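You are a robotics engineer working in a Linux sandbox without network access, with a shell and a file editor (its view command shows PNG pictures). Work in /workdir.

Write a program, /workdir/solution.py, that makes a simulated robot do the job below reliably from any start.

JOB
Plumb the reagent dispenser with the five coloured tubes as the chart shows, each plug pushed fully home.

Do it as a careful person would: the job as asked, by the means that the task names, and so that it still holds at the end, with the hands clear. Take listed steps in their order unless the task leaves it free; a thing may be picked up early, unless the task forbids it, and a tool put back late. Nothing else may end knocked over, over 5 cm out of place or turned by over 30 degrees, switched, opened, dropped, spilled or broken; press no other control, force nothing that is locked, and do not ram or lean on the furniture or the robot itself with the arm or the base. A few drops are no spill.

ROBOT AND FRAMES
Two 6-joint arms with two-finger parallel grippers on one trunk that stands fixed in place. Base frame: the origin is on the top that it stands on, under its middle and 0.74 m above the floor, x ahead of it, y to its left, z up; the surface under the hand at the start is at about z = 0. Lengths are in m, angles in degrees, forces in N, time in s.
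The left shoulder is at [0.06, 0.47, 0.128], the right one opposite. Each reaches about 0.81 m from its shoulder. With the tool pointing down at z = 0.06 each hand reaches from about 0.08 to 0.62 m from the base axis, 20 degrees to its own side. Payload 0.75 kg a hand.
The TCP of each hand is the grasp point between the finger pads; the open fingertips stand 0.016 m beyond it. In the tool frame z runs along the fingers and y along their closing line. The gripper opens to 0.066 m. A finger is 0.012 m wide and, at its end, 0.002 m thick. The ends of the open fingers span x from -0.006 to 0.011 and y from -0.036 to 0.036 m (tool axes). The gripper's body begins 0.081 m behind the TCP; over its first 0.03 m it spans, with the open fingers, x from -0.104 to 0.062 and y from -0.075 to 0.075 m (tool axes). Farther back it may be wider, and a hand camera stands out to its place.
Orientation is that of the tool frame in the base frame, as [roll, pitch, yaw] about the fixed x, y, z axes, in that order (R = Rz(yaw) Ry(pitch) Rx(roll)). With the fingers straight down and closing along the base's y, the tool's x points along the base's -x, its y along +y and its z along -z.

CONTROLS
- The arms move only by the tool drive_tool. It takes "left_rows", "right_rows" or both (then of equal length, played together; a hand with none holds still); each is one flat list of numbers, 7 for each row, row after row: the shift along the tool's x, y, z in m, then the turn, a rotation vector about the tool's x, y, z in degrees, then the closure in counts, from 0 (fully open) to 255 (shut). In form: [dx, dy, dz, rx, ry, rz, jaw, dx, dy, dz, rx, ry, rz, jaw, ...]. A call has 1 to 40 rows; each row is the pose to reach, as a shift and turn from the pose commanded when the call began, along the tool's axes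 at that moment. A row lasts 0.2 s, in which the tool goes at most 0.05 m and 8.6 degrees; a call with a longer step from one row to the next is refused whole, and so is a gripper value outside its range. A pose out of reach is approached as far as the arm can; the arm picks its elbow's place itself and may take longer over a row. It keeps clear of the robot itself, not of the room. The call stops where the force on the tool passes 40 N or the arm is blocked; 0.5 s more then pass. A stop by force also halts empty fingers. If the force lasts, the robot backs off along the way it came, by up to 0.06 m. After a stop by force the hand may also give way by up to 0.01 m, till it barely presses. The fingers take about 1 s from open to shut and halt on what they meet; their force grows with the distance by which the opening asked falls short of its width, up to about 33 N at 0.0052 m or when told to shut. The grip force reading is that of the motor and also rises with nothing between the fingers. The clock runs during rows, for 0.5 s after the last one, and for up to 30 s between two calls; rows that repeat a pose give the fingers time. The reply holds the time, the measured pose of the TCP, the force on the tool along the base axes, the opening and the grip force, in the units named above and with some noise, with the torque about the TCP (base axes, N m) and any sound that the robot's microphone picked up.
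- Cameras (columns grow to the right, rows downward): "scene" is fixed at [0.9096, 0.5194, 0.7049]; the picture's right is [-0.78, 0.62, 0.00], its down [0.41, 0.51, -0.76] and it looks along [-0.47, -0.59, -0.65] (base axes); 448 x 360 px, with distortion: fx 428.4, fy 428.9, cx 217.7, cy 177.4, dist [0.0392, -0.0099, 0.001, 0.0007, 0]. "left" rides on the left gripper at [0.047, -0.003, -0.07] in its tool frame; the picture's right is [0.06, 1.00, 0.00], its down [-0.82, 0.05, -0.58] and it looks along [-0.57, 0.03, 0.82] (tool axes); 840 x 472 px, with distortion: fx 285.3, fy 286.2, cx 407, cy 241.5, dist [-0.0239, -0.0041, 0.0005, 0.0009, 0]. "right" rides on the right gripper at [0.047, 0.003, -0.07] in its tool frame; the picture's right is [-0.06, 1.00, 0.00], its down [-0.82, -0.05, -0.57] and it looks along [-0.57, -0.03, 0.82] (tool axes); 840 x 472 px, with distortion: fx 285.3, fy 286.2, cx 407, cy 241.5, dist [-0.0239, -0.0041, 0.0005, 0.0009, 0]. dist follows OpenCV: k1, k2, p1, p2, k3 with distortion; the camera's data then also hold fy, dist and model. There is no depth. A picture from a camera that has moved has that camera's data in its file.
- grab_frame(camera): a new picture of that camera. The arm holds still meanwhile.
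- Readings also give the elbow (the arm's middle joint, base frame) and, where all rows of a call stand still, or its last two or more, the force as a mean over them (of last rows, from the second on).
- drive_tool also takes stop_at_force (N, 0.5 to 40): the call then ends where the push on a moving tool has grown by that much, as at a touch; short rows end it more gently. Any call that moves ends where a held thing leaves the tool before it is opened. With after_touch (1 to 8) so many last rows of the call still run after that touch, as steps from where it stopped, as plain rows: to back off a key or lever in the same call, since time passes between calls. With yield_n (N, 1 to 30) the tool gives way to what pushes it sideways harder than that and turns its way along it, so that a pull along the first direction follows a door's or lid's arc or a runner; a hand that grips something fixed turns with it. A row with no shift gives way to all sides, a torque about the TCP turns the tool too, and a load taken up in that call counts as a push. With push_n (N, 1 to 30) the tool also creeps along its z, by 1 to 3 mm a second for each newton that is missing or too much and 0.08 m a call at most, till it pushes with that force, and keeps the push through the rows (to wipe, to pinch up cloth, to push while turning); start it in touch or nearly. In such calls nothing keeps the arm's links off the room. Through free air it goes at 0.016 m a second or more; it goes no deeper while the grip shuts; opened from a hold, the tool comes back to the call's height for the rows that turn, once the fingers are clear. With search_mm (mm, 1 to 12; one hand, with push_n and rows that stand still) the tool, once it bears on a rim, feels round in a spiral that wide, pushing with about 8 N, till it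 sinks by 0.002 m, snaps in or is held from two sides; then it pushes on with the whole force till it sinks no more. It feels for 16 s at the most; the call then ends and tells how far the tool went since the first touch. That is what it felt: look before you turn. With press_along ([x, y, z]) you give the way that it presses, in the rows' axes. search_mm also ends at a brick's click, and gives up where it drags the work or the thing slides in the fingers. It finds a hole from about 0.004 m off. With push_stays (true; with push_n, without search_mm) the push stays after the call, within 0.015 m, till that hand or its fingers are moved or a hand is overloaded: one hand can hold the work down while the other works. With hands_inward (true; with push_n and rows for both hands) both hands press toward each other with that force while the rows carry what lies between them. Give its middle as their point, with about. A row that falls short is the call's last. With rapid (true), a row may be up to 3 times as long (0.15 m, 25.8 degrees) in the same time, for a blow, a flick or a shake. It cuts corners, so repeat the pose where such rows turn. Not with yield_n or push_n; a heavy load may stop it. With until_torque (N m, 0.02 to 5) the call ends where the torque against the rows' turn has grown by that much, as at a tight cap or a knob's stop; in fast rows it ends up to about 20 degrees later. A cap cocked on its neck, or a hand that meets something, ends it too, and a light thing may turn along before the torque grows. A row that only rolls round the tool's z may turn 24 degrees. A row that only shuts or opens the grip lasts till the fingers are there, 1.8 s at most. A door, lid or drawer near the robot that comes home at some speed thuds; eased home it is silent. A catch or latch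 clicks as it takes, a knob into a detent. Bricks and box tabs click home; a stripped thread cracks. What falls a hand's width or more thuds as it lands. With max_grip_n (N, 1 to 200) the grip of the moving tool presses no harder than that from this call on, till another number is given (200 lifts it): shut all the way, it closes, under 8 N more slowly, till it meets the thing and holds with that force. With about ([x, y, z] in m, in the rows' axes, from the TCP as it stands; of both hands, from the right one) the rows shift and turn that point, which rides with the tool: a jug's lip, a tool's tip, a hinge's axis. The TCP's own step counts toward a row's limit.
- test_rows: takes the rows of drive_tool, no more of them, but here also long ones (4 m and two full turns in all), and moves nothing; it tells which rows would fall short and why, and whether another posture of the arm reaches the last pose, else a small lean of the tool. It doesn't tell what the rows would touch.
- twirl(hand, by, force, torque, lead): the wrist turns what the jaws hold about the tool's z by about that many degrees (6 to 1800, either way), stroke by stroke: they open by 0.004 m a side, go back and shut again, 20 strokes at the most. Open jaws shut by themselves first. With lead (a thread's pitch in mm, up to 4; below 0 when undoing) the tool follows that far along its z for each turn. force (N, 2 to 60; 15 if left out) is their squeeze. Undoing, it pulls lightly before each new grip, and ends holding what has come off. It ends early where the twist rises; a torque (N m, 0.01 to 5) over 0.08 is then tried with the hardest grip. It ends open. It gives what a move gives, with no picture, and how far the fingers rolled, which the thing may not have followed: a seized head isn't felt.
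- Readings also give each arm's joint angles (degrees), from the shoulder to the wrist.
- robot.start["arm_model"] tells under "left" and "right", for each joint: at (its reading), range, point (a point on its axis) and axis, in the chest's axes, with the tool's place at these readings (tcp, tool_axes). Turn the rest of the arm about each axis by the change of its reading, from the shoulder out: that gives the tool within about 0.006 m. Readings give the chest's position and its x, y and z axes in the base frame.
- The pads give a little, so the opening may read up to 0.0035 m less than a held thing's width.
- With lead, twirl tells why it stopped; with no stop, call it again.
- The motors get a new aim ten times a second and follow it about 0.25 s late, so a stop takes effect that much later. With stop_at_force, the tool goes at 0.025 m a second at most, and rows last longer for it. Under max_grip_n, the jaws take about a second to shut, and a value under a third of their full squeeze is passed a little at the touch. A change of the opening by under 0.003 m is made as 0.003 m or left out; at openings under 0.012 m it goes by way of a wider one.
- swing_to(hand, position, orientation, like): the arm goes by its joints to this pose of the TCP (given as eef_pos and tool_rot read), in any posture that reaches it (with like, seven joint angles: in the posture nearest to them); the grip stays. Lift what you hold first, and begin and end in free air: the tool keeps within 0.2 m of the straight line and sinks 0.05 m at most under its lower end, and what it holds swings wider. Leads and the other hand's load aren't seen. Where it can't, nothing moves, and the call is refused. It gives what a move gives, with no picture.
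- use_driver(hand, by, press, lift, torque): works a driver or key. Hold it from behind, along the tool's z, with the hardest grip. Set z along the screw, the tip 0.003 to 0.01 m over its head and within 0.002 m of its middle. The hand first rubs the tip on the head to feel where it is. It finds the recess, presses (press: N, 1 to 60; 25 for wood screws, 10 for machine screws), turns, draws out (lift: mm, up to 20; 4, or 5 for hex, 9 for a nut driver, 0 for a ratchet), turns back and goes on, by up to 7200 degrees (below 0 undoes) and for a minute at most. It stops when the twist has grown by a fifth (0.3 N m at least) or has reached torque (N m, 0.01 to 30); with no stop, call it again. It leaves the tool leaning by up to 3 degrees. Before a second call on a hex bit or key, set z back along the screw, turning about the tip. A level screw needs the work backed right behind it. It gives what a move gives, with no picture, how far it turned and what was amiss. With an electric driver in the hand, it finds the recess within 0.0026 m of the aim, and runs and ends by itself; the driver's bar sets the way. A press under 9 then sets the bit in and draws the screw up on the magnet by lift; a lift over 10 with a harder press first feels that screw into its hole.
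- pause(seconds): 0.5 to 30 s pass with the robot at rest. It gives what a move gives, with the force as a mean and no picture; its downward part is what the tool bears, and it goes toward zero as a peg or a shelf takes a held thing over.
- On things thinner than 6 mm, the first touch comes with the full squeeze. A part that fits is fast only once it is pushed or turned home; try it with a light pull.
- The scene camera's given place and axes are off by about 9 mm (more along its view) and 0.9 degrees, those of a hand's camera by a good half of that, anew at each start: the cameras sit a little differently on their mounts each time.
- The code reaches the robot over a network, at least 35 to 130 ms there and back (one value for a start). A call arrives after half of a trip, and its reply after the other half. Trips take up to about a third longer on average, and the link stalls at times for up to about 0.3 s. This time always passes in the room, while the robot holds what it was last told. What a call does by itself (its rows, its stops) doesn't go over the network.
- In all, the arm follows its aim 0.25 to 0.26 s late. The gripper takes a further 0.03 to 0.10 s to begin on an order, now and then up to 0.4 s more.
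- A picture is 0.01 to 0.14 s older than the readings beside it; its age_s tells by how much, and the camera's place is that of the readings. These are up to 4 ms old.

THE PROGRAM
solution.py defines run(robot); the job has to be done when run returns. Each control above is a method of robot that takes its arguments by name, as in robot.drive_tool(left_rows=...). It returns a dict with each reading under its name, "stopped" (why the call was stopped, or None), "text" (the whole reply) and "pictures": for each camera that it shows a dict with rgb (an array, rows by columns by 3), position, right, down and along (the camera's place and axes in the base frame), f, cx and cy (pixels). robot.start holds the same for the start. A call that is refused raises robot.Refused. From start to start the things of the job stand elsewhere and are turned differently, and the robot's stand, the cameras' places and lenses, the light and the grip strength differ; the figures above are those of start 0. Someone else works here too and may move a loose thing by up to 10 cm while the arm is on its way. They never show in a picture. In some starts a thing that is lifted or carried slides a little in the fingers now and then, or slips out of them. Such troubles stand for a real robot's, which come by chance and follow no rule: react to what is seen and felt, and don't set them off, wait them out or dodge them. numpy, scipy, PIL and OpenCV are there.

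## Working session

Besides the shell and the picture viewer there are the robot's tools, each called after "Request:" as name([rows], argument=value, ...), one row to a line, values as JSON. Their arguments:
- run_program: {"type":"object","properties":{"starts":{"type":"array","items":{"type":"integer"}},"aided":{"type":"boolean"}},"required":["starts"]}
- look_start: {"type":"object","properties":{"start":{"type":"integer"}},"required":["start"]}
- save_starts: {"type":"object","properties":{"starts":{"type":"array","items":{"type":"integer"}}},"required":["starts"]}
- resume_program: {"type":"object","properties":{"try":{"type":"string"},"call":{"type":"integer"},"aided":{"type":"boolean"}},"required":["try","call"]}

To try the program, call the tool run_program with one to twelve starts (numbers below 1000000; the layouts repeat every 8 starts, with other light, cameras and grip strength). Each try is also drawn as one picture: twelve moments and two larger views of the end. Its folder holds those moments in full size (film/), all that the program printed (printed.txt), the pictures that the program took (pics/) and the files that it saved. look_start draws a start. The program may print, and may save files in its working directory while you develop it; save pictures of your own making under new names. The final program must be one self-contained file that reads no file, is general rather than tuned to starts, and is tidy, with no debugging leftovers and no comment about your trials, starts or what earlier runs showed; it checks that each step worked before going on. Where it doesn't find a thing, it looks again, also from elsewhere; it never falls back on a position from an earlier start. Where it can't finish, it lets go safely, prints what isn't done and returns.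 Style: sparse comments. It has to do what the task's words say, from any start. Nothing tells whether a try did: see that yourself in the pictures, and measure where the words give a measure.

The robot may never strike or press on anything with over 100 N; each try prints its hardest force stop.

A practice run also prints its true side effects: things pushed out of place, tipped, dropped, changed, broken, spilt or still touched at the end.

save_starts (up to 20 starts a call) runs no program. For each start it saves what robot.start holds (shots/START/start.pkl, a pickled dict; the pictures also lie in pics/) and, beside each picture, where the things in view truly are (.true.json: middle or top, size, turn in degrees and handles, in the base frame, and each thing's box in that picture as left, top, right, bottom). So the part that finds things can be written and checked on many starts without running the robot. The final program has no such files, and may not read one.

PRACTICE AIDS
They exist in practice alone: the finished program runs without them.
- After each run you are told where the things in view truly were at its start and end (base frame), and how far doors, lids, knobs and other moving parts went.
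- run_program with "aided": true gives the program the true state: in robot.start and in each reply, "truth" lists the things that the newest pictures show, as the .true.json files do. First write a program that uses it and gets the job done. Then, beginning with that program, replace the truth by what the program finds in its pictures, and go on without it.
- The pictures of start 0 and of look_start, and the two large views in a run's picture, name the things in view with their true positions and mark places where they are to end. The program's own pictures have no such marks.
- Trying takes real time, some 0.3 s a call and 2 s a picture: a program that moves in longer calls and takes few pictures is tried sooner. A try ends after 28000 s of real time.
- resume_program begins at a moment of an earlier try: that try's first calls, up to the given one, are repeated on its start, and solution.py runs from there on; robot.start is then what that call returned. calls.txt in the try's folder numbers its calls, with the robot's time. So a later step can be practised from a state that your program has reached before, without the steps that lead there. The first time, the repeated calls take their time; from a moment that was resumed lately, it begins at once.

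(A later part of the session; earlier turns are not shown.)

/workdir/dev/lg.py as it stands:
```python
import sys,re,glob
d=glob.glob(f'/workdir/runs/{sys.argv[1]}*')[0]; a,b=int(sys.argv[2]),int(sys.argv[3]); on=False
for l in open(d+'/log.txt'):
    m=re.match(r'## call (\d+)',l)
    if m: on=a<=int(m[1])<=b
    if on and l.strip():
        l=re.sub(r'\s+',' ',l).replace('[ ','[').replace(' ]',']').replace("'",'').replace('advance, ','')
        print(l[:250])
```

Request:
run_program(starts=[24,20,21,22,19,17], aided=true)

```text
start 24: the program ran to its end; ended at 1477 s after 671 calls; force stops 0; side effects: none; picture: runs/033_start24/film.png
truly, at the start (base frame, m): red tube middle [0.557, -0.225, 0.005]; red plug middle [0.486, -0.119, 0.008], turned -143.0 degrees; red plug middle [0.468, -0.147, 0.007], turned 134.0 degrees; yellow tube middle [0.462, 0.119, 0.003]; yellow plug middle [0.506, 0.009, 0.007], turned -62.0 degrees; yellow plug middle [0.471, 0.001, 0.007], turned -86.0 degrees; blue tube middle [0.563, 0.24, 0.003]; blue plug middle [0.581, 0.153, 0.007], turned -86.0 degrees; blue plug middle [0.545, 0.153, 0.007], turned -86.0 degrees; green tube middle [0.56, 0.034, 0.003]; green plug middle [0.587, -0.046, 0.007], turned -82.0 degrees; green plug middle [0.551, -0.049, 0.007], turned -72.0 degrees; orange tube middle [0.555, -0.241, 0.006]; orange plug middle [0.6, -0.163, 0.008], turned 153.0 degrees; orange plug middle [0.566, -0.154, 0.008], turned 158.0 degrees; dye bottle middle [0.375, -0.225, 0.064], turned 90.0 degrees
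truly, at the end (base frame, m): red tube middle [0.42, -0.161, 0.169]; red plug middle [0.376, -0.293, 0.129], turned -60.0 degrees; red plug middle [0.375, -0.037, 0.07], turned -111.0 degrees; yellow tube middle [0.363, -0.111, 0.196]; yellow plug middle [0.376, -0.225, 0.129], turned -63.0 degrees; yellow plug middle [0.375, -0.001, 0.07], turned -104.0 degrees; blue tube middle [0.387, -0.096, 0.17]; blue plug middle [0.375, -0.072, 0.07], turned -106.0 degrees; blue plug middle [0.375, -0.157, 0.129], turned -45.0 degrees; green tube middle [0.402, 0.059, 0.144]; green plug middle [0.375, 0.102, 0.082], turned 30.0 degrees; green plug middle [0.375, 0.036, 0.07], turned 175.0 degrees; orange tube middle [0.403, 0.19, 0.128]; orange plug middle [0.375, 0.222, 0.116], turned -70.0 degrees; orange plug middle [0.375, 0.142, 0.082], turned -8.0 degrees; buffer bottle middle [0.375, -0.293, 0.064], turned 90.0 degrees
@103 orange tube: the plug in nozzle is not home
@394 yellow tube: the free plug was not found
@415 yellow tube: the free plug was not found
gauge 5 [1.5, 1.4, 0.7, 0.5, 0.9, 1.2, 0.9, 0.7, 0.9, 0.1]
All five tubes are plumbed.
MB 905 calls 671 cpu 232 pecks [1, 1, 1, 1, 1, 1, 1, 1, 1, 1] homes [7.2, 7.4, -3.6, 0.7, 1.1, 0.5, 1.0, 0.6, 1.3, 1.1, 0.9, 0.6, 1.5, 1.4, 0.7, 0.5, 0.9, 0.7, 1.2, 0.9, 0.9, 0.1]

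start 20: the program ran to its end; ended at 1395 s after 700 calls; force stops 1, the hardest at 40 N; side effects: plumb green tube a is still touched; picture: runs/033_start20/film.png
truly, at the start (base frame, m): red tube middle [0.474, -0.253, 0.003]; red plug middle [0.497, -0.131, 0.007], turned -85.0 degrees; red plug middle [0.461, -0.13, 0.007], turned -78.0 degrees; yellow tube middle [0.49, 0.08, 0.003]; yellow plug middle [0.503, -0.04, 0.007], turned -94.0 degrees; yellow plug middle [0.468, -0.031, 0.007], turned -122.0 degrees; blue tube middle [0.532, 0.147, 0.003]; blue plug middle [0.56, 0.063, 0.007], turned -80.0 degrees; blue plug middle [0.524, 0.058, 0.007], turned -80.0 degrees; green tube middle [0.57, 0.021, 0.003]; green plug middle [0.6, -0.044, 0.007], turned -91.0 degrees; green plug middle [0.564, -0.044, 0.007], turned -174.0 degrees; orange tube middle [0.525, -0.28, 0.003]; orange plug middle [0.555, -0.196, 0.007], turned -93.0 degrees; orange plug middle [0.519, -0.191, 0.007], turned -94.0 degrees; tubing chart middle [0.205, -0.007, 0.133], turned 87.0 degrees
truly, at the end (base frame, m): red tube middle [0.425, -0.166, 0.16]; red plug middle [0.376, -0.293, 0.129], turned -88.0 degrees; red plug middle [0.375, -0.036, 0.07], turned -132.0 degrees; yellow tube middle [0.397, -0.097, 0.143]; yellow plug middle [0.374, -0.225, 0.129], turned -65.0 degrees; yellow plug middle [0.375, 0.0, 0.07], turned 59.0 degrees; blue tube middle [0.383, -0.093, 0.168]; blue plug middle [0.375, -0.072, 0.07], turned -75.0 degrees; blue plug middle [0.375, -0.156, 0.129], turned -50.0 degrees; green tube middle [0.395, 0.063, 0.065]; green plug middle [0.375, 0.038, 0.083], turned 69.0 degrees; green plug middle [0.423, 0.11, 0.015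], turned 51.0 degrees; orange tube middle [0.383, 0.162, 0.177]; orange plug middle [0.375, 0.221, 0.121], turned -126.0 degrees; tubing chart middle [0.205, -0.007, 0.133], turned 87.0 degrees; rinse bottle middle [0.375, -0.156, 0.064], turned 90.0 degrees
@170 blue tube: the fingers did not close on the plug
@380 yellow tube: the plug has tipped in the fingers
@414 yellow tube: the arm was stopped: stopped in row 3 (right hand): the force on the tool passed its limit at 40 N (the readings are from after the stop); the commanded pose is now the measured one
@421 yellow tube: the fingers did not close on the plug
@612 green tube: a pose is out of reach
@631 green tube: the fingers did not close on the plug
@641 green tube: the plug is no longer where it was
CAP
MB 984 calls 700 cpu 226 pecks [1, 1, 1, 1, 1, 1, 5, 5, 1] homes [2.1, 0.8, 1.3, 0.6, 1.2, 1.1, None, 1.0, 0.5, 0.7]

start 21: the program ran to its end; ended at 1250 s after 700 calls; force stops 1, the hardest at 40 N; side effects: plumb green tube b is still touched; plumb green tube is still touched; picture: runs/033_start21/film.png
truly, at the start (base frame, m): red tube middle [0.478, -0.282, 0.003]; red plug middle [0.487, -0.159, 0.007], turned -74.0 degrees; red plug middle [0.451, -0.161, 0.007], turned -74.0 degrees; yellow tube middle [0.5, 0.025, 0.003]; yellow plug middle [0.508, -0.09, 0.007], turned -127.0 degrees; yellow plug middle [0.465, -0.093, 0.007], turned -97.0 degrees; blue tube middle [0.583, 0.234, 0.003]; blue plug middle [0.605, 0.148, 0.007], turned -84.0 degrees; blue plug middle [0.569, 0.146, 0.007], turned -83.0 degrees; green tube middle [0.575, 0.033, 0.003]; green plug middle [0.535, -0.049, 0.007], turned -123.0 degrees; green plug middle [0.49, 0.011, 0.007],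 turned 52.0 degrees; orange tube middle [0.566, -0.215, 0.003]; orange plug middle [0.58, -0.127, 0.007], turned -82.0 degrees; orange plug middle [0.544, -0.129, 0.007], turned -85.0 degrees; dye bottle middle [0.375, -0.225, 0.064], turned 90.0 degrees
truly, at the end (base frame, m): red tube middle [0.432, -0.168, 0.121]; red plug middle [0.376, -0.292, 0.129], turned -92.0 degrees; red plug middle [0.375, -0.036, 0.07], turned -132.0 degrees; yellow tube middle [0.428, -0.121, 0.046]; yellow plug middle [0.521, -0.272, 0.008], turned -114.0 degrees; yellow plug middle [0.375, 0.0, 0.07], turned -110.0 degrees; blue tube middle [0.382, -0.094, 0.171]; blue plug middle [0.375, -0.073, 0.07], turned -93.0 degrees; blue plug middle [0.375, -0.157, 0.129], turned -48.0 degrees; green tube middle [0.475, 0.075, 0.276]; green plug middle [0.509, 0.068, 0.145], turned -131.0 degrees; green plug middle [0.485, 0.024, 0.4], turned -88.0 degrees; orange tube middle [0.404, 0.187, 0.13]; orange plug middle [0.375, 0.221, 0.116], turned -89.0 degrees; orange plug middle [0.375, 0.142, 0.082], turned -107.0 degrees; rinse bottle middle [0.375, -0.156, 0.064], turned 90.0 degrees
@324 yellow tube: a pose is out of reach
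@406 yellow tube: the arm was stopped: stopped in row 4 (right hand): the force on the tool passed its limit at 40 N (the readings are from after the stop); the commanded pose is now the measured one
@414 yellow tube: the fingers did not close on the plug
CAP
MB 829 calls 700 cpu 184 pecks [1, 1, 1, 4, 1, 1, 1, 5] homes [1.5, 0.6, 1.3, 1.5, 1.3, 0.7, 1.1, None]

start 22: the program did not end by itself; ended at 101 s after 40 calls; force stops 0; side effects: none; picture: runs/033_start22/film.png
truly, at the start (base frame, m): red tube middle [0.257, -0.205, 0.003]; red plug middle [0.249, -0.079, 0.007], turned -96.0 degrees; red plug middle [0.213, -0.093, 0.007], turned -87.0 degrees; yellow tube middle [0.263, 0.14, 0.003]; yellow plug middle [0.242, 0.024, 0.007], turned -66.0 degrees; yellow plug middle [0.209, 0.033, 0.007], turned -129.0 degrees; blue tube middle [0.329, 0.246, 0.004]; blue plug middle [0.32, 0.152, 0.007], turned -105.0 degrees; blue plug middle [0.262, 0.185, 0.011], turned 168.0 degrees; green tube middle [0.303, 0.082, 0.003]; green plug middle [0.32, 0.001, 0.007], turned -132.0 degrees; green plug middle [0.285, -0.001, 0.007], turned -91.0 degrees; orange tube middle [0.268, -0.218, 0.006]; orange plug middle [0.307, -0.14, 0.007], turned 83.0 degrees; orange plug middle [0.272, -0.128, 0.007], turned 77.0 degrees; rinse bottle middle [0.125, -0.107, 0.064], turned 90.0 degrees
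truly, at the end (base frame, m): red tube middle [0.257, -0.205, 0.003]; red plug middle [0.249, -0.079, 0.007], turned -96.0 degrees; red plug middle [0.213, -0.093, 0.007], turned -87.0 degrees; yellow tube middle [0.263, 0.14, 0.003]; yellow plug middle [0.242, 0.024, 0.007], turned -66.0 degrees; yellow plug middle [0.209, 0.033, 0.007], turned -129.0 degrees; blue tube middle [0.329, 0.246, 0.004]; blue plug middle [0.32, 0.152, 0.007], turned -105.0 degrees; blue plug middle [0.262, 0.185, 0.011], turned 168.0 degrees; green tube middle [0.303, 0.082, 0.003]; green plug middle [0.32, 0.001, 0.007], turned -132.0 degrees; green plug middle [0.285, -0.001, 0.007], turned -91.0 degrees; orange tube middle [0.268, -0.218, 0.006]; orange plug middle [0.307, -0.14, 0.007], turned 83.0 degrees; orange plug middle [0.272, -0.128, 0.007], turned 77.0 degrees; buffer bottle middle [0.125, -0.243, 0.064], turned 90.0 degrees

start 19: the program ran to its end; ended at 1453 s after 700 calls; force stops 0; side effects: plumb green tube a on the floor; plumb green tube b on the floor; picture: runs/033_start19/film.png
truly, at the start (base frame, m): red tube middle [0.484, -0.176, 0.003]; red plug middle [0.508, -0.055, 0.007], turned -81.0 degrees; red plug middle [0.472, -0.053, 0.007], turned -81.0 degrees; yellow tube middle [0.495, 0.207, 0.003]; yellow plug middle [0.494, 0.086, 0.007], turned -153.0 degrees; yellow plug middle [0.461, 0.099, 0.007], turned -173.0 degrees; blue tube middle [0.544, 0.256, 0.003]; blue plug middle [0.559, 0.169, 0.007], turned -88.0 degrees; blue plug middle [0.523, 0.17, 0.007], turned -88.0 degrees; green tube middle [0.566, 0.011, 0.003]; green plug middle [0.582, -0.072, 0.007], turned -90.0 degrees; green plug middle [0.546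, -0.07, 0.007], turned -81.0 degrees; orange tube middle [0.564, -0.338, 0.003]; orange plug middle [0.567, -0.25, 0.007], turned -74.0 degrees; orange plug middle [0.532, -0.256, 0.007], turned -77.0 degrees; rinse bottle middle [0.375, -0.157, 0.064], turned 90.0 degrees
truly, at the end (base frame, m): red tube middle [0.428, -0.172, 0.138]; red plug middle [0.375, -0.293, 0.129], turned -92.0 degrees; red plug middle [0.375, -0.036, 0.07], turned -131.0 degrees; yellow tube middle [0.428, -0.106, 0.13]; yellow plug middle [0.375, 0.0, 0.07], turned -35.0 degrees; yellow plug middle [0.375, -0.225, 0.129], turned -51.0 degrees; blue tube middle [0.376, -0.095, 0.17]; blue plug middle [0.375, -0.072, 0.07], turned -46.0 degrees; blue plug middle [0.375, -0.156, 0.129], turned -49.0 degrees; orange tube middle [0.369, 0.168, 0.178]; orange plug middle [0.374, 0.142, 0.082], turned -91.0 degrees; orange plug middle [0.375, 0.221, 0.116], turned -125.0 degrees; dye bottle middle [0.375, -0.225, 0.064], turned 90.0 degrees; buffer bottle middle [0.375, -0.293, 0.064], turned 90.0 degrees; rinse bottle middle [0.375, -0.157, 0.064], turned 90.0 degrees; tubing chart middle [0.188, 0.148, 0.133], turned 89.0 degrees
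@418 green tube: the free plug was not found
@468 green tube: a pose is out of reach
@501 green tube: no loose plug within reach
@528 green tube: no loose plug within reach
@554 green tube: no loose plug within reach
@580 green tube: no loose plug within reach
@603 green tube: the free plug was not found
@615 green tube: the free plug was not found
@642 green tube: no loose plug within reach
@664 green tube: no loose plug within reach
gauge 4 [0.9, 1.0, 1.1, 0.6, 1.0, 1.2, None, 1.1]
CAP
MB 829 calls 700 cpu 220 pecks [1, 1, 1, 1, 1, 1, 1, 1, 1] homes [-2.6, 1.1, 0.9, 0.8, 1.0, 0.8, 1.5, 1.0, 0.9, 1.0, 0.9, 1.0, 1.1, 0.6, 1.0, 1.1, 1.2]

start 17: the program did not end by itself; ended at 71 s after 31 calls; force stops 0; side effects: none; picture: runs/033_start17/film.png
truly, at the start (base frame, m): red tube middle [0.206, -0.223, 0.004]; red plug middle [0.25, -0.11, 0.007], turned -17.0 degrees; red plug middle [0.219, -0.098, 0.007], turned -13.0 degrees; yellow tube middle [0.262, 0.153, 0.003]; yellow plug middle [0.252, 0.033, 0.007], turned -48.0 degrees; yellow plug middle [0.219, 0.048, 0.007], turned -128.0 degrees; blue tube middle [0.327, 0.29, 0.003]; blue plug middle [0.333, 0.202, 0.007], turned -93.0 degrees; blue plug middle [0.298, 0.207, 0.007], turned -144.0 degrees; green tube middle [0.268, 0.033, 0.003]; green plug middle [0.243, -0.032, 0.007], turned -37.0 degrees; green plug middle [0.207, -0.025, 0.007], turned -123.0 degrees; orange tube middle [0.279, -0.289, 0.003]; orange plug middle [0.322, -0.211, 0.007], turned -96.0 degrees; orange plug middle [0.296, -0.204, 0.007], turned -120.0 degrees; rinse bottle middle [0.125, -0.107, 0.064], turned 90.0 degrees
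truly, at the end (base frame, m): red tube middle [0.206, -0.223, 0.004]; red plug middle [0.25, -0.11, 0.007], turned -17.0 degrees; red plug middle [0.219, -0.098, 0.007], turned -13.0 degrees; yellow tube middle [0.262, 0.153, 0.003]; yellow plug middle [0.252, 0.033, 0.007], turned -48.0 degrees; yellow plug middle [0.219, 0.048, 0.007], turned -128.0 degrees; blue tube middle [0.327, 0.29, 0.003]; blue plug middle [0.333, 0.202, 0.007], turned -93.0 degrees; blue plug middle [0.298, 0.207, 0.007], turned -144.0 degrees; green tube middle [0.268, 0.033, 0.003]; green plug middle [0.243, -0.032, 0.007], turned -37.0 degrees; green plug middle [0.207, -0.025, 0.007], turned -123.0 degrees; orange tube middle [0.279, -0.289, 0.003]; orange plug middle [0.322, -0.211, 0.007], turned -96.0 degrees; orange plug middle [0.296, -0.204, 0.007], turned -120.0 degrees; buffer bottle middle [0.125, -0.243, 0.064], turned 90.0 degrees
```

```bash
cd /workdir/dev; sed -n 9,52p ../src/p3_vision.py; python lg.py 033_start24 90 110; python lg.py 033_start24 330 700 | cut -c1-200
```

```text
class View:
    """One picture with its camera; `mask` is true where the robot's own fingers are in the way."""

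    def __init__(self, picture):
        self.pose = Pose(picture["position"], orthonormal(np.array([picture[k] for k in ("right", "down", "along")]).T))
        self.focal = np.array([picture["f"], picture.get("fy", picture["f"])], float)
        self.centre = np.array([picture["cx"], picture["cy"]], float)
        self.dist = np.array(picture.get("dist", np.zeros(5)), float)
        rgb = cv2.GaussianBlur(np.asarray(picture["rgb"], np.float32), (0, 0), 0.6)
        pixels = rgb[::4, ::4].reshape(-1, 3)
        value = pixels.mean(1)
        grey = (value > 70) & (pixels.max(1) < 250) & (np.ptp(pixels, axis=1) < 0.25 * value)
        if grey.sum() > 200:
            rgb /= np.median(pixels[grey] / value[grey, None], 0)
        self.rgb = rgb / max(np.percentile(value, 90), 120)
        self.mask = np.zeros(rgb.shape[:2], bool)
        self.layers = {}

    def at(self, pose):
        other = copy.copy(self)
        other.pose = pose
        return other

    def layer(self, name):
        if name not in self.layers:
            r, g, b = cv2.split(self.rgb)
            if name == WHITE:
                made = np.minimum(np.minimum(r, g), b)
            elif name == CHROMA:
                made = np.maximum(np.maximum(r, g), b) - self.layer(WHITE)
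            elif name == SHADE:
                made = 0.7 * np.log(np.maximum(np.maximum(r, g), b) + 0.1)
            elif name.endswith("tint"):
                made = self.rgb @ (1.5 * np.sqrt(2 / 3) * np.cos(np.radians(HUES[name.split()[0]][0] - np.array([0, 120, 240]))))
            elif name == "hsv":
                made = cv2.cvtColor(self.rgb, cv2.COLOR_RGB2HSV)
            else:
                hue, width = HUES[name]
                h, _, v = cv2.split(self.layer("hsv"))
                made = np.clip(2 * (1.25 - np.abs(wrap(h - hue)) / width), 0, 1) * self.layer(CHROMA) / (v + 0.08)
                made = np.clip(made / (0.4 if name == "pump" else 0.55), 0, 1.3)
            self.layers[name] = made.astype(np.float32)
        return self.layers[name]

## call 103 t=256 cpu=85 orange seated [nozzle] held [r] unsure [nozzle] 
 home nozzle 37 7.4 true [5.4] d14 e17 
 [8N 7.1] [11N 6.6] [14N 4.4] [17N 2.3 snap] [0N 2.4] home nozzle 38 -3.6 true [-0.6] d14 e13 
## call 338 t=703 cpu=131 yellow seated [] held [l] unsure [] 
 laid l [0.141 0.418 0.01] 90 dip 0 
## call 344 t=721 cpu=133 yellow seated [] held [] unsure [] 
 follow 100 [-1.4 0.9 -0.1 0.8 1.1 0.3] tilt 90 
 follow 101 [0.5 -1.3 -0.2 -0.1 0.1 0.3] tilt 90 
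 held l 102 gap 0.0143 pad [-2.4 0.2 0.1] lean 58.9 chg 2.7 1.0 0.82 
## call 361 t=751 cpu=135 yellow seated [] held [l] unsure [] 
 laid l [0.165 0.36 0.009] 75 dip 0 
## call 367 t=774 cpu=139 yellow seated [] held [] unsure [] 
 follow 105 [-0.5 0.5 -0.1 0.8 -0.6 -1.] tilt 90 
 follow 106 [-0.6 0.3 0.1 -0. -0.1 -0.1] tilt 90 
 held l 107 gap 0.0146 pad [1.2 0.2 -1.8] lean 54.8 chg 0.6 1.9 0.76 
## call 383 t=796 cpu=142 yellow seated [] held [l] unsure [] 
 TROUBLE 394 the free plug was not found [([0.048, 0.186, 0.073], 2.0, 15), ([0.133, 0.065, 0.474], 63.0, 158)] [catch, spot_hanging] 
## call 394 t=825 cpu=146 yellow seated [] held [l] unsure [] 
 hanging want [0.11 0.06 0.07] at [0.056 0.194 0.07] held l [0.13 0.061 0.472] [0.34 0.01 0.94] tilt 17 cost [] lean [] clear [] 
 hanging want [0.11 0.06 0.07] at [0.051 0.166 0.129] held l [0.107 -0.096 0.472] [0.3 -0.17 0.94] tilt 47 cost 12.4 lean 115 clear 17 
 <drag r c408 2665 deepest 13> 
 TROUBLE 415 the free plug was not found [([-0.1, -0.132, 0.175], -124.0, 12), ([-0.038, -0.166, 0.415], -10.0, 157)] [catch, spot_hanging] 
## call 415 t=909 cpu=167 yellow seated [] held [l] unsure [] STUCK 
 laid l [0.166 0.42 0.009] 90 dip 0 
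## call 420 t=926 cpu=168 yellow seated [] held [] unsure [] 
 follow 122 [0.2 0.4 0.3 0.2 -0.1 -0.1] tilt 90 
 follow 123 [-0.1 0.4 0. -0.3 0.3 0.7] tilt 90 
 held l 124 gap 0.013 pad [-2.8 0.3 -1.1] lean 51.7 chg 2.7 1.3 0.76 
## call 436 t=949 cpu=170 yellow seated [] held [l] unsure [] 
 hanging want [0.11 0.03 0.13] at [0.137 0.067 0.103] held l [0.141 0.049 0.528] [0.51 0.28 0.82] tilt 14 cost 4.7 lean 53 clear 15 
 hanging want [0.11 0.06 0.1] at [0.118 0.065 0.104] held l [0.112 0.044 0.527] [0.5 0.28 0.82] tilt 4 cost 7.4 lean 53 clear 16 
 hanging want [0.11 0.06 0.07] at [0.11 0.065 0.071] held l [0.103 0.042 0.495] [0.5 0.29 0.82] tilt 7 cost 3.9 lean 53 clear 15 
 follow 131 [-3.6 -0.5 3.3 -0.2 -4.6 -4.8] tilt 11 
 follow 132 [-2.1 -0.3 0.4 0.9 -1.5 0.3] tilt 12 
 held l 133 gap 0.013 pad [-3.2 0.2 -1.2] lean 51.9 chg 0.4 0.2 0.91 
 held r 134 gap 0.0146 pad [-0.7 -0.1 -1.6] lean 51.3 chg 0.9 1.9 0.88 
## call 464 t=1017 cpu=182 yellow seated [] held [l, r] unsure [] 
 held l 135 gap 0.013 pad [-2.2 0.3 -0.7] lean 56.6 chg 1.1 4.7 0.62 
 port valve 3 hd 104 fix [-0.7 -2.1 0.4 -0.2 0.2 -0.3] 47 0.76 tip [1.2 -1.5 6.7] tilt 4.7 
 held l 136 gap 0.013 pad [-2. 0.4 -0.8] lean 57.9 chg 0.2 1.4 0.53 
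 port valve 3 hd 105 fix [-0.3 -2.3 0.8 -0.4 0.4 -0.5] 42 0.76 tip [0.1 -1. 3.4] tilt 1.4 
 [1N 9.4] [4N 6.1] held l 137 gap 0.013 pad [-1.6 0.3 -0.3] lean 51.4 chg 0.5 6.5 0.86 
 [8N 4.3] [11N 4.4] [14N 0.2 snap] [0N 0.3] home valve 3 138 1.3 true [-0.6] d13 e17 
## call 484 t=1051 cpu=184 yellow seated [valve 3] held [r] unsure [] 
 held r 139 gap 0.0146 pad [-1.7 -0.2 -1.5] lean 52.6 chg 1.0 1.5 0.77 
 port bottle B hd -174 fix [-0.7 0.2 -0.1 0.3 0.1 0.2] 48 0.72 tip [-2.8 1.6 5.] tilt 1.3 
 [1N 10.3] [4N 7.9] held r 140 gap 0.0146 pad [-1.9 -0.3 -1.5] lean 52.2 chg 0.1 0.6 0.73 
 [8N 5.1] [11N 1.0 snap] [0N 1.0] home bottle B 141 1.1 true [-0.6] d12 e16 
 traced [142, 143, 144, 145, 146, 147, 148, 149] {orange: 768, blue: 552, red: 799, yellow: 846} cpu 7 
## call 522 t=1129 cpu=195 green seated [] held [] unsure [] 
 follow 152 [1.9 -0.2 1.3 0.4 -0.6 -0.1] tilt 90 
 <drag r c531 364 deepest 12> follow 153 [-0.6 0.4 0.2 0.2 0.7 -0.3] tilt 90 
 <drag r c533 1838 deepest 26> <drag r c534 117 deepest 26> <drag r c536 1819 deepest 26> held r 154 gap 0.0149 pad [0.5 -0.2 -3.6] lean 127.8 chg 1.8 7.4 0.55 
## call 538 t=1165 cpu=198 green seated [] held [r] unsure [] 
 laid r [0.165 -0.449 0.011] -90 dip 0 
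## call 545 t=1188 cpu=201 green seated [] held [] unsure [] 
 follow 157 [-0.3 -3.2 0.9 1.6 -0.7 0.8] tilt 90 
 follow 158 [0.2 0. 0.1 -1. -1. -0.3] tilt 90 
 held r 159 gap 0.013 pad [-1.4 -0.1 -0.7] lean 75.2 chg 2.2 15.3 0.43 0.39 0.46 0.5 0.56 0.55 0.54 
## call 561 t=1207 cpu=203 green seated [] held [r] unsure [] 
 laid r [0.14 -0.39 0.011] -105 dip 0 
## call 567 t=1230 cpu=205 green seated [] held [] unsure [] 
 follow 162 [-4.1 -4.6 0.4 -0.1 -0.2 -6.1] tilt 90 
 follow 163 [-0.7 -0.5 0. 0.4 0.1 0.] tilt 90 
 held r 164 gap 0.0149 pad [-0.7 -0.3 -3.6] lean 52.7 chg 1.7 1.3 0.87 
## call 583 t=1255 cpu=207 green seated [] held [r] unsure [] 
 hanging want [0.11 0.06 0.1] at [0.122 0.055 0.109] held r [0.133 0.081 0.371] [0.47 0.3 0.83] tilt 38 cost 7.2 lean 90 clear 16 
 hanging want [0.14 0.06 0.07] at [0.141 0.063 0.069] held r [0.155 0.084 0.331] [0.47 0.3 0.83] tilt 15 cost 1.4 lean 47 clear 16 
 follow 169 [0.6 2.6 2.3 6.1 -1.7 -3.2] tilt 14 
 follow 170 [-0.7 0.1 -0.3 1.6 -0.2 -2.5] tilt 14 
 held l 171 gap 0.0138 pad [0.4 0.2 1.8] lean 46.9 chg 2.1 0.3 0.83 
 held r 172 gap 0.0146 pad [0.3 -0.2 -3.7] lean 51.9 chg 1.1 1.3 0.59 
## call 606 t=1300 cpu=212 green seated [] held [l, r] unsure [] 
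 held l 173 gap 0.0138 pad [-0. 0.2 1.9] lean 48.4 chg 0.4 1.5 0.88 
 port valve OUT hd 145 fix [-0.1 -1.4 0.6 -0.3 0.1 -0.3] 46 0.82 tip [0.1 -1.9 6.1] tilt 1.3 
 [1N 9.5] [4N 6.8] held l 174 gap 0.013 pad [-0.8 0. 1.7] lean 57.6 chg 0.5 9.2 0.76 
 [8N -0.9 snap] [0N -0.9] home valve OUT 175 0.9 true [-0.6] d14 e10 
## call 621 t=1333 cpu=216 green seated [valve OUT] held [r] unsure [] 
 held r 176 gap 0.0146 pad [-0.8 -0.2 -3.2] lean 53.4 chg 1.3 1.7 0.76 
 port pump IN hd -151 fix [-1.6 0.4 0.9 0.1 0.5 0.3] 32 0.64 tip [-3.9 2.4 5.2] tilt 2.5 
 held r 177 gap 0.0146 pad [-0.5 -0.2 -3.4] lean 54.7 chg 0.3 1.2 0.79 
 port pump IN hd -150 fix [-1.6 0.2 0.9 0.1 0.4 0.5] 36 0.72 tip [-0.4 0.6 4.1] tilt 1.4 
 [1N 9.9] [4N 7.1] held r 178 gap 0.0146 pad [-0.1 -0.1 -3.4] lean 52.3 chg 0.5 2.3 0.76 
 [8N 4.0] [11N -0.1 snap] [0N -0.0] home pump IN 179 0.6 true [-0.6] d12 e16 
 <drag r c639 383 deepest 7> 
 traced [180, 181, 182, 183, 184, 185] {orange: 994, blue: 618, red: 1287, yellow: 854, green: 534} cpu 5 
 home nozzle 186 1.5 true [-0.6] d13 e6 
 home pump OUT 186 1.4 true [-0.6] d21 e13 
 home valve 1 187 0.7 true [-0.6] d18 e21 
 home bottle C 187 0.5 true [-0.6] d15 e2 
 home valve 2 187 0.9 true [-0.6] d20 e19 
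 home bottle B 187 0.7 true [-0.6] d17 e2 
 home bottle A 188 1.2 true [-0.6] d14 e17 
 home valve 3 189 0.9 true [-0.6] d18 e20 
 home valve OUT 189 0.9 true [-0.6] d20 e18 
 home pump IN 190 0.1 true [-0.6] d19 e30 
 gauged 5 {nozzle: 1.5, pump OUT: 1.4, valve 1: 0.7, bottle C: 0.5, valve 2: 0.9, bottle A: 1.2, valve 3: 0.9, bottle B: 0.7, valve OUT: 0.9, pump IN: 0.1} 
```

```bash
cd /workdir/dev; python lg.py 033_start19 360 510 | cut -c1-220; echo; python lg.py 033_start21 280 470 | cut -c1-220
```

```text
## call 362 t=731 cpu=149 green seated [] held [] unsure [] 
 follow 107 [1.6 0.8 -0.6 0.2 -0.7 1.] tilt 90 
 <drag r c371 553 deepest 13> follow 108 [0.1 0.1 -0.2 -0.2 0.3 -0.1] tilt 91 
 <drag r c373 235 deepest 11> <drag r c375 684 deepest 13> held r 109 gap 0.0146 pad [0.1 -0. -2.4] lean 123.8 chg 1.3 3.1 0.6 
## call 377 t=759 cpu=152 green seated [] held [r] unsure [] 
 <drag r c377 101 deepest 9> laid r [0.166 -0.451 0.011] -90 dip 0 
## call 383 t=779 cpu=155 green seated [] held [] unsure [] 
 follow 112 [0.5 0.4 1.3 1.6 -1. 0.5] tilt 90 
 follow 113 [-0.1 -0.2 0.2 -0.1 0.3 -0.3] tilt 90 
 held r 114 gap 0.0146 pad [-0.7 -0.2 -0.9] lean 56.1 chg 0.5 3.2 0.77 
## call 399 t=799 cpu=157 green seated [] held [r] unsure [] 
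 hanging want [0.11 0.06 0.13] at [0.229 -0.028 0.007] held r [0.132 0.046 0.404] [0.45 -0.3 0.84] tilt 89 cost [] lean [] clear [] 
 TROUBLE 418 the free plug was not found [([-0.06, 0.091, 0.291], 20.0, 21), ([-0.004, 0.044, 0.558], 48.0, 146)] [catch, spot_hanging] 
## call 418 t=841 cpu=160 green seated [] held [r] unsure [] 
 hanging want [0.11 0.06 0.13] at [0.103 0.091 0.128] held r [0.139 0.044 0.397] [0.45 -0.29 0.84] tilt 22 cost 2.9 lean 53 clear 16 
 follow 124 [-3.6 -3.7 -2.8 -4.7 -3.4 -6.1] tilt 16 
 follow 125 [-0.1 1.4 1.7 -1.8 0.5 -1.2] tilt 15 
 held l 126 gap 0.014 pad [-1.9 0.3 0.1] lean 52.2 chg 1.4 0.8 0.87 
 held r 127 gap 0.0146 pad [-0.6 -0.1 -1.1] lean 56.6 chg 0.3 0.8 0.81 
## call 436 t=880 cpu=166 green seated [] held [l, r] unsure [] 
 held r 128 gap 0.0146 pad [-1.3 -0.1 -0.6] lean 54.2 chg 0.9 2.4 0.84 
 port pump IN hd -140 fix [0.7 -1. -0.6 -0.1 0.1 -0.2] 31 0.58 tip [1.1 -0.5 5.6] tilt 2.6 
 [1N 11.4] [4N 8.6] held r 129 gap 0.0146 pad [-1.8 -0.1 -0.4] lean 55.1 chg 0.5 0.9 0.68 
 [8N 6.1] [11N 1.7 snap] [0N 1.7] home pump IN 130 0.9 true [-0.6] d13 e17 
## call 453 t=914 cpu=171 green seated [pump IN] held [l] unsure [] 
 <drag l c454 114 deepest 7> held l 131 gap 0.0128 pad [-1. 0. -0.3] lean 20.2 chg 1.5 32.2 0.24 0.45 0.34 0.31 0.32 0.34 0.33 
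 port valve OUT hd 138 fix [0.2 0.6 0.3 -0.5 0.4 -0.1] 47 0.8 tip [11.9 1.5 7.2] tilt 32.1 
 held l 132 gap 0.0128 pad [5.6 0.4 -3.9] lean 17.6 chg 6.3 37.7 0.24 0.0 0.57 0.41 0.34 0.17 0.19 
 port valve OUT hd -27 fix [-0.3 0.6 -0.1 -0.2 0. -0.1] 25 0.56 tip [10. -0.1 1.] tilt 37.6 
 <drag l c461 277 deepest 9> held l 133 gap 0.0128 pad [5.9 0.7 -7.4] lean 17.4 chg 3.4 0.9 0.58 
 port valve OUT hd 64 fix [-0.5 -0. 0.5 -0.1 -0. -0.] 8 0.38 tip [1.1 -0.6 1.3] tilt 24.8 
 <drag l c464 1149 deepest 15> held l 134 gap 0.0128 pad [5.1 0.8 -8.4] lean 15.5 chg 1.0 1.9 0.5 
 port valve OUT hd 103 fix [-0. -0.5 -0.4 0.1 0.1 -0.] 7 0.33 tip [1.1 -3.1 3.4] tilt 13.0 
 TROUBLE 468 a pose is out of reach [([-0.003, 0.038, 0.109], -168.0, 67), ([-0.001, 0.102, 0.082], 41.0, 2)] [insert, find_bore, align, settle, slide, straight] 
## call 468 t=946 cpu=175 green seated [pump IN] held [l] unsure [] 
 laid l [0.141 0.089 0.014] -90 dip 15 
## call 474 t=966 cpu=179 green seated [pump IN] held [] unsure [] 
 TROUBLE 501 no loose plug within reach [([0.055, 0.075, 0.008], 11.0, 89), ([0.0, 0.102, 0.082], 42.0, 2)] [pick] 
## call 501 t=1014 cpu=183 green seated [pump IN] held [] unsure [] 
 TROUBLE 528 no loose plug within reach [([0.055, 0.075, 0.008], 11.0, 89), ([0.0, 0.102, 0.082], 42.0, 2)] [pick] 

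## call 298 t=583 cpu=109 yellow seated [] held [] unsure [] 
 follow 87 [1.3 1.5 -1.2 1.7 -1.5 0.5] tilt 90 
 follow 88 [-0. 0.6 0. -0. 0.1 -0.3] tilt 90 
 held l 89 gap 0.0147 pad [-1.5 0.2 -1.8] lean 54.0 chg 0.3 1.1 0.9 
## call 314 t=609 cpu=111 yellow seated [] held [l] unsure [] 
 hanging want [0.11 0.06 0.1] at [0.11 0.059 0.089] held l [0.115 0.041 0.496] [0.1 -0.35 0.93] tilt 28 cost 4.3 lean 53 clear 14 
 follow 92 [11. 5.2 -11.2 -6.9 23.3 5.8] tilt 5 
 TROUBLE 324 a pose is out of reach [([0.122, 0.06, 0.078], -85.0, 5), ([0.113, 0.039, 0.5], -75.0, 157)] [catch, close_in, settle, slide, straight] 
## call 324 t=642 cpu=118 yellow seated [] held [l] unsure [] 
 hanging want [0.11 0.06 0.1] at [0.125 0.062 0.077] held l [0.116 0.038 0.496] [0.1 -0.35 0.93] tilt 12 cost 3.1 lean 53 clear 16 
 follow 96 [-0.5 -0.8 0.5 -1.9 -0.9 -9.8] tilt 13 
 follow 97 [-0.8 0. 0.7 -0.5 -0.9 3.2] tilt 14 
 held l 98 gap 0.0147 pad [-1.6 0.2 -1.6] lean 50.2 chg 0.1 3.8 0.75 
 held r 99 gap 0.0129 pad [-0.5 0. -0.7] lean 48.5 chg 1.3 4.7 0.53 
## call 344 t=682 cpu=127 yellow seated [] held [l, r] unsure [] 
 held l 100 gap 0.0147 pad [-2.3 0.2 -1.3] lean 50.6 chg 0.8 0.7 0.89 
 port valve 3 hd 71 fix [-0.9 -0.8 0.6 0.3 0.3 -0.3] 41 0.89 tip [-1.6 -2. 1.5] tilt 1.5 
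 held l 101 gap 0.0147 pad [-2.4 0.2 -1.3] lean 51.7 chg 0.1 1.1 0.89 
 port valve 3 hd 70 fix [-0.6 -1. 0.6 0.3 0.4 -0.3] 42 0.84 tip [-0.2 -1.4 1.9] tilt 1.2 
 [1N 9.3] [4N 7.1] held l 102 gap 0.0147 pad [-2.3 0.2 -1.3] lean 51.3 chg 0.1 0.4 0.78 
 [8N 4.9] [11N 0.9 snap] [0N 1.0] home valve 3 103 1.1 true [-0.6] d12 e19 
## call 364 t=719 cpu=132 yellow seated [valve 3] held [r] unsure [] 
 held r 104 gap 0.0129 pad [-1. 0. -1.6] lean 76.8 chg 1.2 28.3 0.35 0.35 0.38 0.31 0.64 0.64 0.61 
 port bottle B hd 179 fix [-0.6 0.2 -0.5 -0.1 0.2 -0.5] 48 0.71 tip [-10.7 -0.2 6.5] tilt 28.4 
 held r 105 gap 0.0129 pad [0.7 -0.1 -0.9] lean 79.8 chg 1.8 3.0 0.73 
 port bottle B hd -179 fix [-0.3 -1.2 -0.8 -0.1 0.4 -0.3] 24 0.41 tip [1.8 0.6 3.9] tilt 3.1 
 [1N 11.9] [4N 11.7] [1N 11.0] [4N 11.0] [7N 10.9] [1N 12.0] [4N 12.2] held r 106 gap 0.0128 pad [0.6 -0.1 -0.8] lean 80.7 chg 0.1 1.0 0.7 
 port bottle B hd 180 fix [-0.4 -1.1 -0.9 -0.1 0.4 -0.2] 22 0.41 tip [-0.4 -1.6 3.5] tilt 1.2 
 [1N 11.6] [4N 11.6] [1N 10.7] [4N 9.6] [7N 8.6] held r 107 gap 0.0128 pad [0.7 -0.1 -0.7] lean 81.9 chg 0.1 1.2 0.61 
 [8N 8.5] [11N 8.2] [14N 8.0] [17N 7.8] [20N 7.2] 
 TROUBLE 406 the arm was stopped: stopped in row 4 (right hand): the force on the tool passed its limit at 40 N (the readings are from after the stop); the commanded pose is now the measured one [([0.001, -0.212, 0.131],
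## call 406 t=778 cpu=134 yellow seated [valve 3, bottle B] held [] unsure [bottle B] 
 home bottle B 108 None true [-0.6] d12 e16 
 TROUBLE 414 the fingers did not close on the plug [([0.08, -0.278, 0.008], -131.0, 88), ([0.0, 0.0, 0.07], -110.0, 1)] [retake, grab] 
## call 414 t=790 cpu=135 yellow seated [valve 3] held [] unsure [] 
 follow 111 [-0.1 0.6 -0.3 -1.4 1.1 -1.9] tilt 90 
 follow 112 [-0.5 0.8 -0.2 -0.6 0.5 -0.2] tilt 90 
 held r 113 gap 0.0128 pad [-1.9 0. -2.3] lean 117.9 chg 2.3 2.5 0.64 
## call 431 t=822 cpu=136 yellow seated [valve 3] held [r] unsure [] 
 laid r [0.166 -0.301 0.009] -75 dip 0 
## call 436 t=830 cpu=137 yellow seated [valve 3] held [] unsure [] 
 follow 116 [0.2 -1.3 0.5 -1.1 1.6 0.3] tilt 90 
 follow 117 [0.1 -0.1 -0.1 -0.4 0.2 -0.7] tilt 90 
 held r 118 gap 0.0129 pad [-0.8 -0.2 0.2] lean 103.2 chg 0.8 1.5 0.62 
## call 452 t=851 cpu=139 yellow seated [valve 3] held [r] unsure [] 
 laid r [0.164 -0.3 0.011] -75 dip 0 
## call 456 t=860 cpu=142 yellow seated [valve 3] held [] unsure [] 
 follow 121 [1.1 -2.1 0.3 -1.3 1. 0.2] tilt 90 
 follow 122 [-0. 1. -0. -0.6 0.4 2.6] tilt 90 
 held r 123 gap 0.0129 pad [-1.6 -0.1 -0.6] lean 88.6 chg 1.7 1.0 0.68 
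```

```bash
cd /workdir; ls; wc -l src/*.py; ls dev; ls -d tries/* 2>/dev/null | tail -20
```

```text
build.py
dev
pics
runs
shots
solution.py
src
start0
stub.sh
tmp
   315 src/p1_geom.py
    44 src/p2_model.py
   392 src/p3_vision.py
   248 src/p4_plugs.py
   209 src/p5_arm.py
   172 src/p6_room.py
   228 src/p7_survey.py
   194 src/p8_plan.py
   546 src/p9_job.py
  2348 total
__pycache__
ba0.py
ba1.pkl
ba1.py
ba2.pkl
ba2.py
ba2_starts.pkl
cam.py
ch1.py
collect.py
core.py
draw.py
e1.py
e10.py
e11.py
e12.py
e13.py
e14.py
e15.py
e2.py
e3.py
e4.py
e5.py
e6.py
e7.py
e8.py
e9.py
ed.py
fits.pkl
fr2.py
fs.pkl
fs.py
fs2.py
full.py
ke.py
ke2.py
kin.py
lab.py
lay.py
lg.py
lib0.py
mont.py
mv.py
pics.py
plot.py
r1.py
reach.py
rec.py
spy.py
t1.py
t10.py
t11.py
t12.py
t13.py
t14.py
t15.py
t16.py
t17.py
t18.py
t19.py
t2.py
t20.py
t21.py
t22.py
t23.py
t24.py
t25.py
t26.py
t27.py
t28.py
t29.py
t3.py
t30.py
t31.py
t32.py
t33.py
t34.py
t35.py
t36.py
t37.py
t38.py
t4.py
t5.py
t6.py
t7.py
t8.py
t9.py
tl.py
```

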